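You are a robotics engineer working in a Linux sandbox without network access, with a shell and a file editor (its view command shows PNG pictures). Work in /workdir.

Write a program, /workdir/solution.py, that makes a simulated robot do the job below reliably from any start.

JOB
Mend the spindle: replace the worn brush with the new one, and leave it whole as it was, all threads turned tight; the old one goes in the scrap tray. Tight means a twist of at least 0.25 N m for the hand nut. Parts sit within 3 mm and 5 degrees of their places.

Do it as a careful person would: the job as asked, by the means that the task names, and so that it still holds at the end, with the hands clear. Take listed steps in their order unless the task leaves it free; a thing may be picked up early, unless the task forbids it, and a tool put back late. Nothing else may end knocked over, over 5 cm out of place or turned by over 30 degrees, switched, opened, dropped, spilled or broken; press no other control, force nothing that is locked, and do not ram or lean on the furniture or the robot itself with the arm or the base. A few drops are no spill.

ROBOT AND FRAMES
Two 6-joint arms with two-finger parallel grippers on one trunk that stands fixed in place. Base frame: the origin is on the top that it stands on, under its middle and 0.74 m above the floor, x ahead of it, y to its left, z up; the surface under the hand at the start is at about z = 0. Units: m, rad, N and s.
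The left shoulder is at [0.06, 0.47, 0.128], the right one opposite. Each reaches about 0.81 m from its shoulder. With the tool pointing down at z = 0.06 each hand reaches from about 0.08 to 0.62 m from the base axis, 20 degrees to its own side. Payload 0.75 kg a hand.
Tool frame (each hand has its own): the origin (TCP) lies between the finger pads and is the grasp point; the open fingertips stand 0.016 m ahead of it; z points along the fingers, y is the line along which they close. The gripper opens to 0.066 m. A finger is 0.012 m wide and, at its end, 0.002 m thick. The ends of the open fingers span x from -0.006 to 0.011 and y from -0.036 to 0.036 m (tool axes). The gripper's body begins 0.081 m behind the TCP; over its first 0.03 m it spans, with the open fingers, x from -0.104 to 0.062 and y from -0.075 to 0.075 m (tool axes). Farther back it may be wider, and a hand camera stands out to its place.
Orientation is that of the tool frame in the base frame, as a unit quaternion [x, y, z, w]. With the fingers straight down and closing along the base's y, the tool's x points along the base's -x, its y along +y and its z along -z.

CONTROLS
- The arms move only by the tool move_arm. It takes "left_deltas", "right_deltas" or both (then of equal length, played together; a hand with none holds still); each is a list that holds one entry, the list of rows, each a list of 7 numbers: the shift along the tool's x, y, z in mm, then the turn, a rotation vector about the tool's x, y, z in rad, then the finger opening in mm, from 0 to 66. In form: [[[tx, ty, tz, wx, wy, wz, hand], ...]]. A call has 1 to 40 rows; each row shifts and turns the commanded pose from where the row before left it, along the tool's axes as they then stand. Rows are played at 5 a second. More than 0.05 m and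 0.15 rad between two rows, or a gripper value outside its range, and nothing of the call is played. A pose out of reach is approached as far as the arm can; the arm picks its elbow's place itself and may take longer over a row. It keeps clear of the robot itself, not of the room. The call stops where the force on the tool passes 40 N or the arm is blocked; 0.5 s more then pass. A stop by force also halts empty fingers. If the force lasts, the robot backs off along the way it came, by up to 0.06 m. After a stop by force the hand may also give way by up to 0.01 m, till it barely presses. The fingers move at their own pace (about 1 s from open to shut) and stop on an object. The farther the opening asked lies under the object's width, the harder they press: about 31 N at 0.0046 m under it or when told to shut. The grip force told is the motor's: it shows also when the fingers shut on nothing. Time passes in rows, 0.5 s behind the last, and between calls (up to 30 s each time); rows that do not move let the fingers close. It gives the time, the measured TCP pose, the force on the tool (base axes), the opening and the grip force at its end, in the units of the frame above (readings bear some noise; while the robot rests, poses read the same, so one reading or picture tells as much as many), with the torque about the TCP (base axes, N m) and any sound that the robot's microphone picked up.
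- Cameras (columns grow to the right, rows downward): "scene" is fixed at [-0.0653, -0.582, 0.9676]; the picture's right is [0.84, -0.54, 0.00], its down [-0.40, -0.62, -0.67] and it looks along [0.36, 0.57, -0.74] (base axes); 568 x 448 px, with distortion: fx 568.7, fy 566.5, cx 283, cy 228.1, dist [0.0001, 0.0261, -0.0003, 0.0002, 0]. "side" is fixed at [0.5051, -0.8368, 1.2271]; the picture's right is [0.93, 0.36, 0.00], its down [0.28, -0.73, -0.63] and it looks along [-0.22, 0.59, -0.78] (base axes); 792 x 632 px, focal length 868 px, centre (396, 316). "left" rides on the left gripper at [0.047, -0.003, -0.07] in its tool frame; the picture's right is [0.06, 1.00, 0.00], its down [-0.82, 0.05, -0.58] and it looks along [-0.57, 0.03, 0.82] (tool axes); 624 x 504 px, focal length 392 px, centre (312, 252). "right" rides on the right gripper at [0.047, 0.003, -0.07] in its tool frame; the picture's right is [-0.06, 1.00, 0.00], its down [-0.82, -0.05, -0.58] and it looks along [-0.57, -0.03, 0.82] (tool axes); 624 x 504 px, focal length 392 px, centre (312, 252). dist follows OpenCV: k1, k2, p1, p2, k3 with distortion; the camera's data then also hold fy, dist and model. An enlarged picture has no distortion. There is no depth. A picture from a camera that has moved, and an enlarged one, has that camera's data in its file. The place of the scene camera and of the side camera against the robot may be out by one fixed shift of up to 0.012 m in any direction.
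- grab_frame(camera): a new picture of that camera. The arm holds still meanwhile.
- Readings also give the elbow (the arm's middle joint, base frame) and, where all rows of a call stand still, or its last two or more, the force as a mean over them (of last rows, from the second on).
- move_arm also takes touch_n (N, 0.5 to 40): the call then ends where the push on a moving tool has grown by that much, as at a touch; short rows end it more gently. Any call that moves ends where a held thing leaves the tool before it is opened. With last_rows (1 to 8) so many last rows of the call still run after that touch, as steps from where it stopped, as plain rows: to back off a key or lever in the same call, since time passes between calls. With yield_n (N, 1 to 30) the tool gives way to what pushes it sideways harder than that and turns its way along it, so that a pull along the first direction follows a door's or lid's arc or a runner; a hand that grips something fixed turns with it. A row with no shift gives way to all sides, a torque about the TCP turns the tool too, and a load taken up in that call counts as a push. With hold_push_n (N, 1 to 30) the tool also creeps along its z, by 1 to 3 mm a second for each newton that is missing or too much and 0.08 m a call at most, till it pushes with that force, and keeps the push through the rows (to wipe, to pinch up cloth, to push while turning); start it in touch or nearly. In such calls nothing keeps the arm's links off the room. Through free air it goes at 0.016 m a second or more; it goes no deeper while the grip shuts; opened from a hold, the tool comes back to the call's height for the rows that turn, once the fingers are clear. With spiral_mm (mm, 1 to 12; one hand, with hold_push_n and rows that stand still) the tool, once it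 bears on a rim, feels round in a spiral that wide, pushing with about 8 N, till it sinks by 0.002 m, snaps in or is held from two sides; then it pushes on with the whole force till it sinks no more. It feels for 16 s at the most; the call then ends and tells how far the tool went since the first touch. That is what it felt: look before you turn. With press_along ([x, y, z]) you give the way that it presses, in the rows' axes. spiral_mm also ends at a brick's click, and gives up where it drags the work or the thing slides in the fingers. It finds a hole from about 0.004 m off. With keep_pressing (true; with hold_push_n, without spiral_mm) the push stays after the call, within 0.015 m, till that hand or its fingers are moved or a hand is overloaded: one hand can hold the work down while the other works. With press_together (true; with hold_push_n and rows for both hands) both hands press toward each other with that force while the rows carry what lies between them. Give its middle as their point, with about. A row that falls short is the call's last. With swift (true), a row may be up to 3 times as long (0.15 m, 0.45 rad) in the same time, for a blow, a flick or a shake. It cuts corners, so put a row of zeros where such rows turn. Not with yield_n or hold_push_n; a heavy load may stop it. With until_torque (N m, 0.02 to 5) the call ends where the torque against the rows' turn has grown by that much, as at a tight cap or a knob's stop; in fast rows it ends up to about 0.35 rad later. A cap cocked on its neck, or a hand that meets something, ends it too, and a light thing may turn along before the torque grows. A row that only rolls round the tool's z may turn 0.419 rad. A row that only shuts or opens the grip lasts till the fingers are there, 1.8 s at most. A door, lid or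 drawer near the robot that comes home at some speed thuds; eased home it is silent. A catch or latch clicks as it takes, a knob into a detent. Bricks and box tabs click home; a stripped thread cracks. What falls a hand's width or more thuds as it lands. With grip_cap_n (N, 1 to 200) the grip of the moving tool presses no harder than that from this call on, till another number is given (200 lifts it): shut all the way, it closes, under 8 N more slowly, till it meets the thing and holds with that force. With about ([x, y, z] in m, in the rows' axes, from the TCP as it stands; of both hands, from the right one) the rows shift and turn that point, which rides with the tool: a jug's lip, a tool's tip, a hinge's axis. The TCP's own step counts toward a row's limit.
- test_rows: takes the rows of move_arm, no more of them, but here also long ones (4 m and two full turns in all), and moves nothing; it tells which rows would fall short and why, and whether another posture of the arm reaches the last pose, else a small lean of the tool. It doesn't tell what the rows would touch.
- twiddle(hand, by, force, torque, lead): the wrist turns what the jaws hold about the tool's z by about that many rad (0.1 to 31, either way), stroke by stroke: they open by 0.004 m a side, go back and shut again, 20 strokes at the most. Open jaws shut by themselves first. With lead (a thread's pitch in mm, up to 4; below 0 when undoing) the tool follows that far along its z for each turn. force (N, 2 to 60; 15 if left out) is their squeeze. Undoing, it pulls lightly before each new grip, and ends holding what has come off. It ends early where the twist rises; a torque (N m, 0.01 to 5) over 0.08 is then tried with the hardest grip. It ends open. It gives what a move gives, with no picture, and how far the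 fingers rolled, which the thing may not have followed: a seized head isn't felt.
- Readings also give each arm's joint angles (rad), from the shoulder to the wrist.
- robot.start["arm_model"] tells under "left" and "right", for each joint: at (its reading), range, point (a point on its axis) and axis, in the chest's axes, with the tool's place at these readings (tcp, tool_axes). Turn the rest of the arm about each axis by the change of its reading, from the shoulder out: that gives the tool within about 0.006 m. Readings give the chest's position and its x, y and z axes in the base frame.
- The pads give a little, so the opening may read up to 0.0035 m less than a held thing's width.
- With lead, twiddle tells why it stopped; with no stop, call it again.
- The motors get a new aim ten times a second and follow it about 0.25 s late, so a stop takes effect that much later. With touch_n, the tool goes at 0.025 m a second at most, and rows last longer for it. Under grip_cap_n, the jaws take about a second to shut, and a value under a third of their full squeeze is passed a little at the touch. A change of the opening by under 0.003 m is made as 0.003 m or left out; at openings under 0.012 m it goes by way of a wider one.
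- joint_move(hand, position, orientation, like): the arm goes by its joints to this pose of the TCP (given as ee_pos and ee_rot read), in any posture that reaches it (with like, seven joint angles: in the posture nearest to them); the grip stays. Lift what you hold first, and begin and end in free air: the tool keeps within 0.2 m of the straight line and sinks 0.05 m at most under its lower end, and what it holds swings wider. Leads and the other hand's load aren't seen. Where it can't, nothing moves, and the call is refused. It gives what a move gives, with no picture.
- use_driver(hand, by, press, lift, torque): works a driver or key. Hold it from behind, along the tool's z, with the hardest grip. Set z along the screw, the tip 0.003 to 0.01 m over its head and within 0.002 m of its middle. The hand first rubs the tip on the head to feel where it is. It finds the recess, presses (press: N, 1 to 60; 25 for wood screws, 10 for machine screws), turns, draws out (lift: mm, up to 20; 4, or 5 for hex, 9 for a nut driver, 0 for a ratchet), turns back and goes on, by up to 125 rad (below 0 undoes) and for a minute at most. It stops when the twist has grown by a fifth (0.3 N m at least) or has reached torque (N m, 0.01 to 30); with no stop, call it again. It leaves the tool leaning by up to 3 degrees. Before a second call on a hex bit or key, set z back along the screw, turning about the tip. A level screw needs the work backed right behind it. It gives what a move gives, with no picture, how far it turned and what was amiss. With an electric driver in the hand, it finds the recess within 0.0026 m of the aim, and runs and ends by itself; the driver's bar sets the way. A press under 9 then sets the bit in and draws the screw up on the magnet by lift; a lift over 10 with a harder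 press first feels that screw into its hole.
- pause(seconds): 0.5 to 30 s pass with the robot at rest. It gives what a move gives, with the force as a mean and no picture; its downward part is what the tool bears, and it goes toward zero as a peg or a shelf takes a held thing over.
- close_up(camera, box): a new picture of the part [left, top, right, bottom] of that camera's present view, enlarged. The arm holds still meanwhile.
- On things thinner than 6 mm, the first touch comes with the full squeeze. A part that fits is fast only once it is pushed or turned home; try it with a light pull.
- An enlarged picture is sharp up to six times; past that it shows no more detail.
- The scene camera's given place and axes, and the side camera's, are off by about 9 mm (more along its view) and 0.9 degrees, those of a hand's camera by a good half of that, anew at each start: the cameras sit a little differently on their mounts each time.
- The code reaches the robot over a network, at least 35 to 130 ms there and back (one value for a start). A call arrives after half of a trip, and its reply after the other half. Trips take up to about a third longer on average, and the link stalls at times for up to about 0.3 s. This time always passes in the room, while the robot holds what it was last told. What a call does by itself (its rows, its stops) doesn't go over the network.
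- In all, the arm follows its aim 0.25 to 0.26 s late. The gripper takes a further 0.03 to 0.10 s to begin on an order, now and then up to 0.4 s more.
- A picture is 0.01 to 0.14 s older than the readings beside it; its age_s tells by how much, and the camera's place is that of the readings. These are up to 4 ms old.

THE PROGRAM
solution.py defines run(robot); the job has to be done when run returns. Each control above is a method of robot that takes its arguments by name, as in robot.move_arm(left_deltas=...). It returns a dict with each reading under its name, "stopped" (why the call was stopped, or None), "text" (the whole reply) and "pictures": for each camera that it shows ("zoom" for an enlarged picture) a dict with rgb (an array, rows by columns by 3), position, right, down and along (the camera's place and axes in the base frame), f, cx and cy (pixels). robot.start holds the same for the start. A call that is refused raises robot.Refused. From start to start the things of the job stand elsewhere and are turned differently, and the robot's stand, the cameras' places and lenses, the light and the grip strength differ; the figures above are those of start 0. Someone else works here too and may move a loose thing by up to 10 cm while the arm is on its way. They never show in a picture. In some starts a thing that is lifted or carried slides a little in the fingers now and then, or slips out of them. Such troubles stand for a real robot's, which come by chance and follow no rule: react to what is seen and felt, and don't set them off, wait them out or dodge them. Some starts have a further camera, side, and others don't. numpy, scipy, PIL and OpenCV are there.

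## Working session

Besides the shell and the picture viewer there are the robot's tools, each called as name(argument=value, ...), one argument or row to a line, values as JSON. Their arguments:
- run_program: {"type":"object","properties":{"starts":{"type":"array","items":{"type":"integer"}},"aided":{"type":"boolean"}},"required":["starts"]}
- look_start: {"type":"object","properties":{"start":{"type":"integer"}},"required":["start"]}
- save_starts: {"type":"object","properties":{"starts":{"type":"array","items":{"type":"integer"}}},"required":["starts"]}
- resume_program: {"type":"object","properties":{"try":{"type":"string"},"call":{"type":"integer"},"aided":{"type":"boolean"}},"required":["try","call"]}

Start 0 reads:
clock: 0.0
left_ee_pos: [0.2872, 0.2073, 0.3355]
left_ee_rot: [0.001, 1.0, 0.006, -0.005]
left_ft_force: [-0.6, 0.9, 0.0]
left_wrist_torque: [0.03, 0.01, 0.0]
left_opening: 0.066
left_grip_force: 0.1
left_joint angles: [0.859, 0.04, 0.0, 1.157, 0.0, 1.962, 0.855]
left_elbow: [0.1069, 0.416, 0.425]
right_ee_pos: [0.3005, -0.4704, 0.3241]
right_ee_rot: [-0.001, 1.0, -0.001, -0.007]
right_ft_force: [-0.1, 0.6, -0.6]
right_wrist_torque: [-0.02, -0.03, 0.0]
right_opening: 0.066
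right_grip_force: 0.0
right_joint angles: [0.0, -0.333, 0.0, 1.59, -0.002, 1.901, -0.003]
right_elbow: [0.018, -0.4698, 0.4308]
chest position: [-0.0001, -0.0, 0.1279]
chest axes: [[1.0, 0.0, 0.0], [0.0, 1.0, 0.0], [0.0, 0.0, 1.0]]
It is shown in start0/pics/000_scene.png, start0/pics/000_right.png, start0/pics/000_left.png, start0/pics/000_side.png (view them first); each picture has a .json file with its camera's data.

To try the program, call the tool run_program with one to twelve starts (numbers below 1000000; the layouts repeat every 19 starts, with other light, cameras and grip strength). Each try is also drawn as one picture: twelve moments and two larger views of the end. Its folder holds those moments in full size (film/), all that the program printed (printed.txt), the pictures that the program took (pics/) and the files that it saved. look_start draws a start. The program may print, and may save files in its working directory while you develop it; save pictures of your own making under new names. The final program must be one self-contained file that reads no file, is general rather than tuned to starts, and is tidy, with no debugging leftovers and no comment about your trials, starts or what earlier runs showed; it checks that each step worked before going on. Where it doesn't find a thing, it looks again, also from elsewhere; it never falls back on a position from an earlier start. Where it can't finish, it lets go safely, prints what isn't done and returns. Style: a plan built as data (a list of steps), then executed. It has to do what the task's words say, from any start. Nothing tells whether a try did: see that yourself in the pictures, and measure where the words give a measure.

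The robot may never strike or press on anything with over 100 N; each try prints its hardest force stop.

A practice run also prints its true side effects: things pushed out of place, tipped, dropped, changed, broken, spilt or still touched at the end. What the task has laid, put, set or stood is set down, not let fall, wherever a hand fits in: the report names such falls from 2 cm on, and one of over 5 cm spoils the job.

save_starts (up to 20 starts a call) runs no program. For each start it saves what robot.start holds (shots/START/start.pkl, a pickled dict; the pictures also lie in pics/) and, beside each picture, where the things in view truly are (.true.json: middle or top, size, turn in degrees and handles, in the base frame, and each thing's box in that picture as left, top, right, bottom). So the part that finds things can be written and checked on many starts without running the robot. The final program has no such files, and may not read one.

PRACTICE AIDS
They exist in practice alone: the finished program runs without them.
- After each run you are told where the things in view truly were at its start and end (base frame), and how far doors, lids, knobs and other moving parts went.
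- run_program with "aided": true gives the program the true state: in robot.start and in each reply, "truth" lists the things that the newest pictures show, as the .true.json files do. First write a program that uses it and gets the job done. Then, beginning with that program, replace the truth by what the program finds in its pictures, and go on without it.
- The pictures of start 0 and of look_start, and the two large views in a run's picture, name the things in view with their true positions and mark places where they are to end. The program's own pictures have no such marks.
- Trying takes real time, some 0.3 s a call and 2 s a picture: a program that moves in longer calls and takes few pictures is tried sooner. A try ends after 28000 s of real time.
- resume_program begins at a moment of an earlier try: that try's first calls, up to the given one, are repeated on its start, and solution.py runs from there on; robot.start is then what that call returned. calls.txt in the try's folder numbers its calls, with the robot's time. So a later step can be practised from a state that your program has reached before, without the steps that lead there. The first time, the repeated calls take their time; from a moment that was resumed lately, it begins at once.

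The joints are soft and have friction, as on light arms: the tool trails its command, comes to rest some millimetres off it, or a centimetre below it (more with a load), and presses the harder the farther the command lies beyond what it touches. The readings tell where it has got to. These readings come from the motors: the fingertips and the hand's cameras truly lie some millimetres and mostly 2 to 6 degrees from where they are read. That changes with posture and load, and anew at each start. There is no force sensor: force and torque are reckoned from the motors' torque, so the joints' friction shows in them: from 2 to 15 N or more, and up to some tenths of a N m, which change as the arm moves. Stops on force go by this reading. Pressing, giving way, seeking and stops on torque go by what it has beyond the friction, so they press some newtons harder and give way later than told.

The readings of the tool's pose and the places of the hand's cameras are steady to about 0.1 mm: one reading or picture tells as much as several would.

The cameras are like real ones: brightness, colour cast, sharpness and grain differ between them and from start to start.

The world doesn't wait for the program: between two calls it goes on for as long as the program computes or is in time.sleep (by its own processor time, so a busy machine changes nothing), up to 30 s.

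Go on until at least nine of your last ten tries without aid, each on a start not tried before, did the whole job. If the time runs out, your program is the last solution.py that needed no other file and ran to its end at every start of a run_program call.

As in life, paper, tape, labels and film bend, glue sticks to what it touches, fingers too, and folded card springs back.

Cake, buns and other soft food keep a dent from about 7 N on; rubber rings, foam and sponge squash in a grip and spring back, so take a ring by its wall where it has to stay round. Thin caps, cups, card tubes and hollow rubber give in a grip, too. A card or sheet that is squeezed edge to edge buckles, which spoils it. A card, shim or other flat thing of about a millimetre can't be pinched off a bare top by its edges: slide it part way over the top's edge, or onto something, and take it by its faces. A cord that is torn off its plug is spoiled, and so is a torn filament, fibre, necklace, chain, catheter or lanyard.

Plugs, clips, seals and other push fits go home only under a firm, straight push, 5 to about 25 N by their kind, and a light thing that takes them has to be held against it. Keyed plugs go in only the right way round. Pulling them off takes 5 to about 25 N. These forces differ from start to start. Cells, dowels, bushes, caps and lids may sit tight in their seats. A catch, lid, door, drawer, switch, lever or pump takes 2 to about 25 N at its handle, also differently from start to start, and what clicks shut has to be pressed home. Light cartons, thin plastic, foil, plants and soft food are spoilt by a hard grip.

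```bash
cd /workdir; ls -laR . | head -50; for f in start0/pics/*.json; do echo $f; cat $f; echo; done; nproc; python3 -V
```

```text
.:
total 16
drwxr-xr-x  4 agent agent 4096 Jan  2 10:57 .
drwxr-xr-x 22 root  root  4096 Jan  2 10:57 ..
drwxr-xr-x  2 agent agent 4096 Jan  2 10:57 pics
drwxr-xr-x  3 agent agent 4096 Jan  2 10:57 start0

./pics:
total 8
drwxr-xr-x 2 agent agent 4096 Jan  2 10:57 .
drwxr-xr-x 4 agent agent 4096 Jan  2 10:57 ..

./start0:
total 12
drwxr-xr-x 3 agent agent 4096 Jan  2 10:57 .
drwxr-xr-x 4 agent agent 4096 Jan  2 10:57 ..
drwxr-xr-x 2 agent agent 4096 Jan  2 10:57 pics

./start0/pics:
total 1800
drwxr-xr-x 2 agent agent   4096 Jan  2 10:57 .
drwxr-xr-x 3 agent agent   4096 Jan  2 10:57 ..
-rw-r--r-- 1 agent agent    196 Jan  1  1970 000_left.json
-rw-r--r-- 1 agent agent 387635 Jan  1  1970 000_left.png
-rw-r--r-- 1 agent agent    199 Jan  1  1970 000_right.json
-rw-r--r-- 1 agent agent 401278 Jan  1  1970 000_right.png
-rw-r--r-- 1 agent agent    275 Jan  1  1970 000_scene.json
-rw-r--r-- 1 agent agent 361051 Jan  1  1970 000_scene.png
-rw-r--r-- 1 agent agent    198 Jan  1  1970 000_side.json
-rw-r--r-- 1 agent agent 660696 Jan  1  1970 000_side.png
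start0/pics/000_left.json
{"position": [0.2392, 0.202, 0.4058], "right": [-0.0567, 0.9983, 0.0116], "down": [0.823, 0.0401, 0.5667], "along": [0.5653, 0.0416, -0.8238], "f": 392.0, "cx": 312.0, "cy": 252.0, "age_s": 0.026}
start0/pics/000_right.json
{"position": [0.2544, -0.4678, 0.3952], "right": [0.0591, 0.9982, -0.0036], "down": [0.825, -0.0468, 0.5631], "along": [0.562, -0.0362, -0.8264], "f": 392.0, "cx": 312.0, "cy": 252.0, "age_s": 0.053}
start0/pics/000_scene.json
{"position": [-0.0653, -0.582, 0.9676], "right": [0.842, -0.5395, 0.0], "down": [-0.3991, -0.6229, -0.6728], "along": [0.363, 0.5665, -0.7398], "f": 568.7, "cx": 283.0, "cy": 228.1, "fy": 566.5, "dist": [0.0001, 0.0261, -0.0003, 0.0002, 0], "model": "radial", "age_s": 0.021}
start0/pics/000_side.json
{"position": [0.5051, -0.8368, 1.2271], "right": [0.9341, 0.3569, 0.0], "down": [0.2773, -0.7257, -0.6297], "along": [-0.2247, 0.5882, -0.7769], "f": 868.2, "cx": 396.0, "cy": 316.0, "age_s": 0.047}
2
Python 3.13.15
```

View /workdir/start0/pics/000_scene.png

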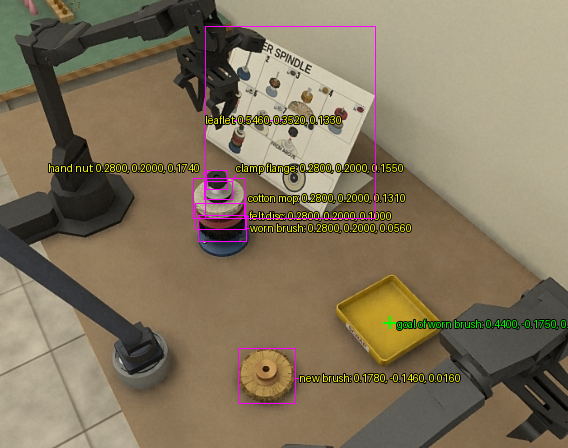

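View /workdir/start0/pics/000_side.png

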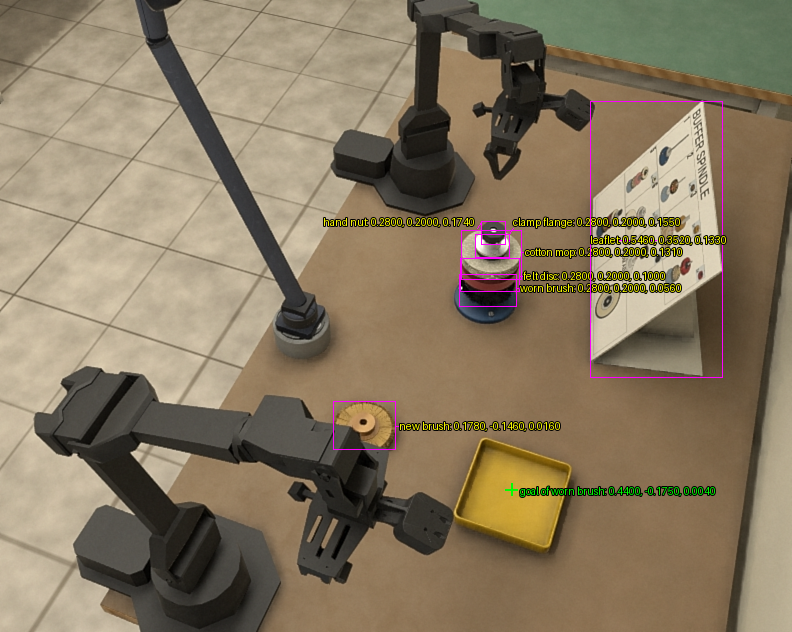

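View /workdir/start0/pics/000_left.png

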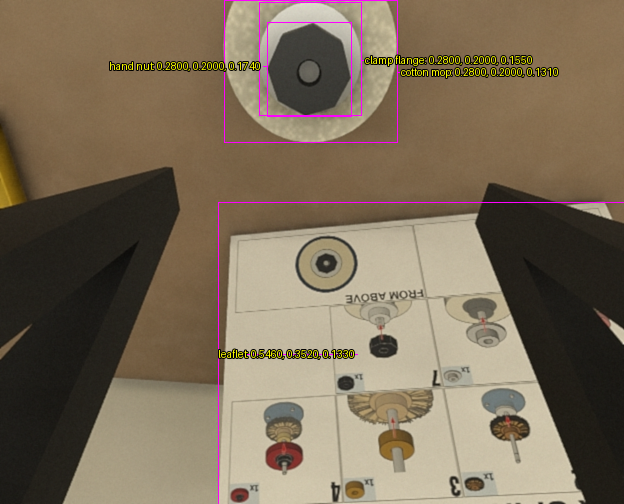

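View /workdir/start0/pics/000_right.png

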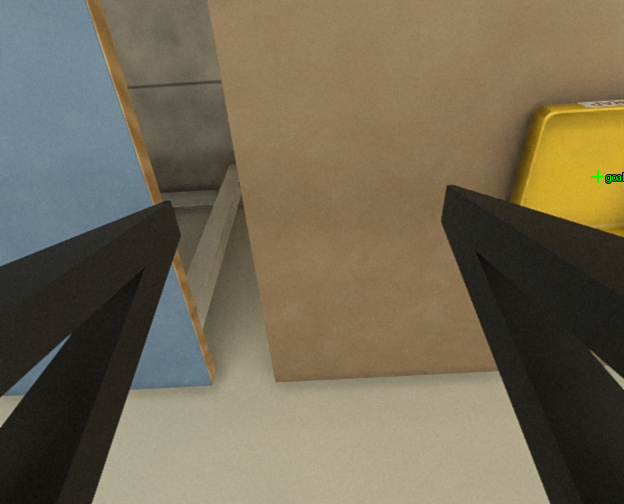

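save_starts(
  starts=[0,1,2,3,4,5,6,7,8,9,10,11,12,13,14,15,16,17,18],
)

```text
shots/0: start.pkl, pics/000_scene.true.json, pics/000_right.true.json, pics/000_left.true.json, pics/000_side.true.json
shots/1: start.pkl, pics/000_scene.true.json, pics/000_right.true.json, pics/000_left.true.json, pics/000_side.true.json
shots/2: start.pkl, pics/000_scene.true.json, pics/000_right.true.json, pics/000_left.true.json, pics/000_side.true.json
shots/3: start.pkl, pics/000_scene.true.json, pics/000_right.true.json, pics/000_left.true.json, pics/000_side.true.json
shots/4: start.pkl, pics/000_scene.true.json, pics/000_right.true.json, pics/000_left.true.json, pics/000_side.true.json
shots/5: start.pkl, pics/000_scene.true.json, pics/000_right.true.json, pics/000_left.true.json, pics/000_side.true.json
shots/6: start.pkl, pics/000_scene.true.json, pics/000_right.true.json, pics/000_left.true.json, pics/000_side.true.json
shots/7: start.pkl, pics/000_scene.true.json, pics/000_right.true.json, pics/000_left.true.json, pics/000_side.true.json
shots/8: start.pkl, pics/000_scene.true.json, pics/000_right.true.json, pics/000_left.true.json, pics/000_side.true.json
shots/9: start.pkl, pics/000_scene.true.json, pics/000_right.true.json, pics/000_left.true.json, pics/000_side.true.json
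shots/10: start.pkl, pics/000_scene.true.json, pics/000_right.true.json, pics/000_left.true.json, pics/000_side.true.json
shots/11: start.pkl, pics/000_scene.true.json, pics/000_right.true.json, pics/000_left.true.json, pics/000_side.true.json
shots/12: start.pkl, pics/000_scene.true.json, pics/000_right.true.json, pics/000_left.true.json, pics/000_side.true.json
shots/13: start.pkl, pics/000_scene.true.json, pics/000_right.true.json, pics/000_left.true.json, pics/000_side.true.json
shots/14: start.pkl, pics/000_scene.true.json, pics/000_right.true.json, pics/000_left.true.json, pics/000_side.true.json
shots/15: start.pkl, pics/000_scene.true.json, pics/000_right.true.json, pics/000_left.true.json, pics/000_side.true.json
shots/16: start.pkl, pics/000_scene.true.json, pics/000_right.true.json, pics/000_left.true.json, pics/000_side.true.json
shots/17: start.pkl, pics/000_scene.true.json, pics/000_right.true.json, pics/000_left.true.json, pics/000_side.true.json
shots/18: start.pkl, pics/000_scene.true.json, pics/000_right.true.json, pics/000_left.true.json, pics/000_side.true.json
```

```bash
cd /workdir; ls shots/0 shots/0/pics shots/1/pics; cat shots/0/pics/000_scene.true.json; echo; python3 -c "
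import pickle,pprint
d=pickle.load(open('shots/0/start.pkl','rb'))
for k,v in d.items():
    if k=='pictures':
        for c,p in v.items(): print(c,{a:(b if a!='rgb' else b.shape) for a,b in p.items()})
    else: print(k, v)
"; pip list 2>/dev/null
```

```text
shots/0:
pics
start.pkl

shots/0/pics:
000_left.json
000_left.png
000_left.true.json
000_right.json
000_right.png
000_right.true.json
000_scene.json
000_scene.png
000_scene.true.json
000_side.json
000_side.png
000_side.true.json

shots/1/pics:
000_left.json
000_left.png
000_left.true.json
000_right.json
000_right.png
000_right.true.json
000_scene.json
000_scene.png
000_scene.true.json
000_side.json
000_side.png
000_side.true.json
{"time_s": 0.0, "things": [{"name": "new brush", "centre": [0.178, -0.146, 0.016], "size": [0.102, 0.102, 0.031], "yaw": 81.0, "tilt": 0, "foot_top_z": [0.0, 0.031], "box": [238, 348, 295, 403]}, {"name": "felt disc", "centre": [0.28, 0.2, 0.1], "size": [0.102, 0.102, 0.031], "yaw": -90.0, "tilt": 0, "foot_top_z": [0.085, 0.116], "box": [195, 203, 245, 229]}, {"name": "cotton mop", "centre": [0.28, 0.2, 0.131], "size": [0.102, 0.102, 0.031], "yaw": -90.0, "tilt": 0, "foot_top_z": [0.116, 0.147], "box": [193, 178, 244, 218]}, {"name": "clamp flange", "centre": [0.28, 0.2, 0.155], "size": [0.058, 0.058, 0.017], "yaw": -90.0, "tilt": 0, "foot_top_z": [0.147, 0.164], "box": [204, 181, 232, 199]}, {"name": "hand nut", "centre": [0.28, 0.2, 0.174], "size": [0.042, 0.042, 0.021], "yaw": -90.0, "tilt": 0, "foot_top_z": [0.164, 0.185], "box": [206, 170, 227, 189]}, {"name": "worn brush", "centre": [0.28, 0.2, 0.056], "size": [0.102, 0.102, 0.031], "yaw": -90.0, "tilt": 0, "foot_top_z": [0.04, 0.071], "box": [198, 215, 246, 241]}, {"name": "scrap tray", "top": [0.44, -0.175, 0.004], "size": [0.14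, 0.14], "yaw": -90.0}, {"name": "leaflet", "centre": [0.546, 0.352, 0.133], "size": [0.42, 0.193, 0.265], "yaw": -78.0, "tilt": 0, "foot_top_z": [0.0, 0.265], "box": [205, 26, 375, 218]}]}
stopped None
text clock: 0.0
left_ee_pos: [0.2872, 0.2073, 0.3355]
left_ee_rot: [0.001, 1.0, 0.006, -0.005]
left_ft_force: [-0.6, 0.9, 0.0]
left_wrist_torque: [0.03, 0.01, 0.0]
left_opening: 0.066
left_grip_force: 0.1
left_joint angles: [0.859, 0.04, 0.0, 1.157, 0.0, 1.962, 0.855]
left_elbow: [0.1069, 0.416, 0.425]
right_ee_pos: [0.3005, -0.4704, 0.3241]
right_ee_rot: [-0.001, 1.0, -0.001, -0.007]
right_ft_force: [-0.1, 0.6, -0.6]
right_wrist_torque: [-0.02, -0.03, 0.0]
right_opening: 0.066
right_grip_force: 0.0
right_joint angles: [0.0, -0.333, 0.0, 1.59, -0.002, 1.901, -0.003]
right_elbow: [0.018, -0.4698, 0.4308]
chest position: [-0.0001, -0.0, 0.1279]
chest axes: [[1.0, 0.0, 0.0], [0.0, 1.0, 0.0], [0.0, 0.0, 1.0]]
clock 0.0
left_ee_pos [0.2872, 0.2073, 0.3355]
left_ee_rot [0.001, 1.0, 0.006, -0.005]
left_ft_force [-0.6, 0.9, 0.0]
left_wrist_torque [0.03, 0.01, 0.0]
left_opening 0.066
left_grip_force 0.1
left_joint angles [0.859, 0.04, 0.0, 1.157, 0.0, 1.962, 0.855]
left_elbow [0.1069, 0.416, 0.425]
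right_ee_pos [0.3005, -0.4704, 0.3241]
right_ee_rot [-0.001, 1.0, -0.001, -0.007]
right_ft_force [-0.1, 0.6, -0.6]
right_wrist_torque [-0.02, -0.03, 0.0]
right_opening 0.066
right_grip_force 0.0
right_joint angles [0.0, -0.333, 0.0, 1.59, -0.002, 1.901, -0.003]
right_elbow [0.018, -0.4698, 0.4308]
chest position [-0.0001, -0.0, 0.1279]
chest axes [[1.0, 0.0, 0.0], [0.0, 1.0, 0.0], [0.0, 0.0, 1.0]]
scene {'position': array([-0.0653, -0.582 ,  0.9676]), 'right': array([ 0.842 , -0.5395,  0.    ]), 'down': array([-0.3991, -0.6229, -0.6728]), 'along': array([ 0.363 ,  0.5665, -0.7398]), 'f': 568.7, 'cx': 283.0, 'cy': 228.1, 'fy': 566.5, 'dist': array([ 0.0001,  0.0261, -0.0003,  0.0002,  0.    ]), 'model': 'radial', 'age_s': 0.021, 'rgb': (448, 568, 3)}
right {'position': array([ 0.2544, -0.4678,  0.3952]), 'right': array([ 0.0591,  0.9982, -0.0036]), 'down': array([ 0.825 , -0.0468,  0.5631]), 'along': array([ 0.562 , -0.0362, -0.8264]), 'f': 392.0, 'cx': 312.0, 'cy': 252.0, 'age_s': 0.053, 'rgb': (504, 624, 3)}
left {'position': array([0.2392, 0.202 , 0.4058]), 'right': array([-0.0567,  0.9983,  0.0116]), 'down': array([0.823 , 0.0401, 0.5667]), 'along': array([ 0.5653,  0.0416, -0.8238]), 'f': 392.0, 'cx': 312.0, 'cy': 252.0, 'age_s': 0.026, 'rgb': (504, 624, 3)}
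side {'position': array([ 0.5051, -0.8368,  1.2271]), 'right': array([0.9341, 0.3569, 0.    ]), 'down': array([ 0.2773, -0.7257, -0.6297]), 'along': array([-0.2247,  0.5882, -0.7769]), 'f': 868.2, 'cx': 396.0, 'cy': 316.0, 'age_s': 0.047, 'rgb': (632, 792, 3)}
arm_model {'left': {'at': [0.85835, 0.03927, 0.00017, 1.15733, 0.00052, 1.96105, 0.85573], 'range': [[-3.05433, 3.05433], [-1.81514, 1.22173], [0.0, 0.0], [0.03491, 3.10669], [-3.05433, 3.05433], [-1.8326, 2.19911], [-3.05433, 3.05433]], 'point': [[0.06, 0.47, -0.048], [0.06, 0.47, 0.0], [0.06, 0.47, 0.0], [0.1066, 0.416, 0.2975], [0.2283, 0.2752, 0.3705], [0.2892, 0.2047, 0.4071], [0.288, 0.206, 0.3024]], 'axis': [[0.0, 0.0, -1.0], [0.7567, 0.6537, 0.0], [0.0, 0.0, 0.0], [0.7567, 0.6537, 0.0], [-0.6085, 0.7044, -0.3654], [0.7568, 0.6536, -0.0004], [0.0109, -0.0119, 0.9999]], 'slides': [False, False, False, False, False, False, False], 'tcp': [0.2871, 0.2071, 0.2074], 'tool_axes': [[-0.9999, 0.0018, 0.0101], [0.0019, 0.9999, 0.0119], [-0.0101, 0.0119, -0.9999]]}, 'right': {'at': [-0.00035, -0.33371, 0.0, 1.5893, -0.00227, 1.90031, -0.00401], 'range': [[-3.05433, 3.05433], [-1.81514, 1.22173], [0.0, 0.0], [0.03491, 3.10669], [-3.05433, 3.05433], [-1.8326, 2.19911], [-3.05433, 3.05433]], 'point': [[0.06, -0.47, -0.048], [0.06, -0.47, 0.0], [0.06, -0.47, 0.0], [0.018, -0.47, 0.303], [0.2082, -0.4701, 0.365], [0.3033, -0.4701, 0.396], [0.3017, -0.4703, 0.2912]], 'axis': [[0.0, 0.0, 1.0], [0.0004, 1.0, 0.0], [0.0, 0.0, 0.0], [0.0004, 1.0, 0.0], [0.9508, -0.0004, 0.3099], [0.0011, 1.0, -0.0022], [-0.0145, -0.0022, -0.9999]], 'slides': [False, False, False, False, False, False, False], 'tcp': [0.3004, -0.4705, 0.1962], 'tool_axes': [[-0.9999, -0.002, 0.0137], [-0.002, 1.0, -0.0021], [-0.0137, -0.0022, -0.9999]]}}
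```

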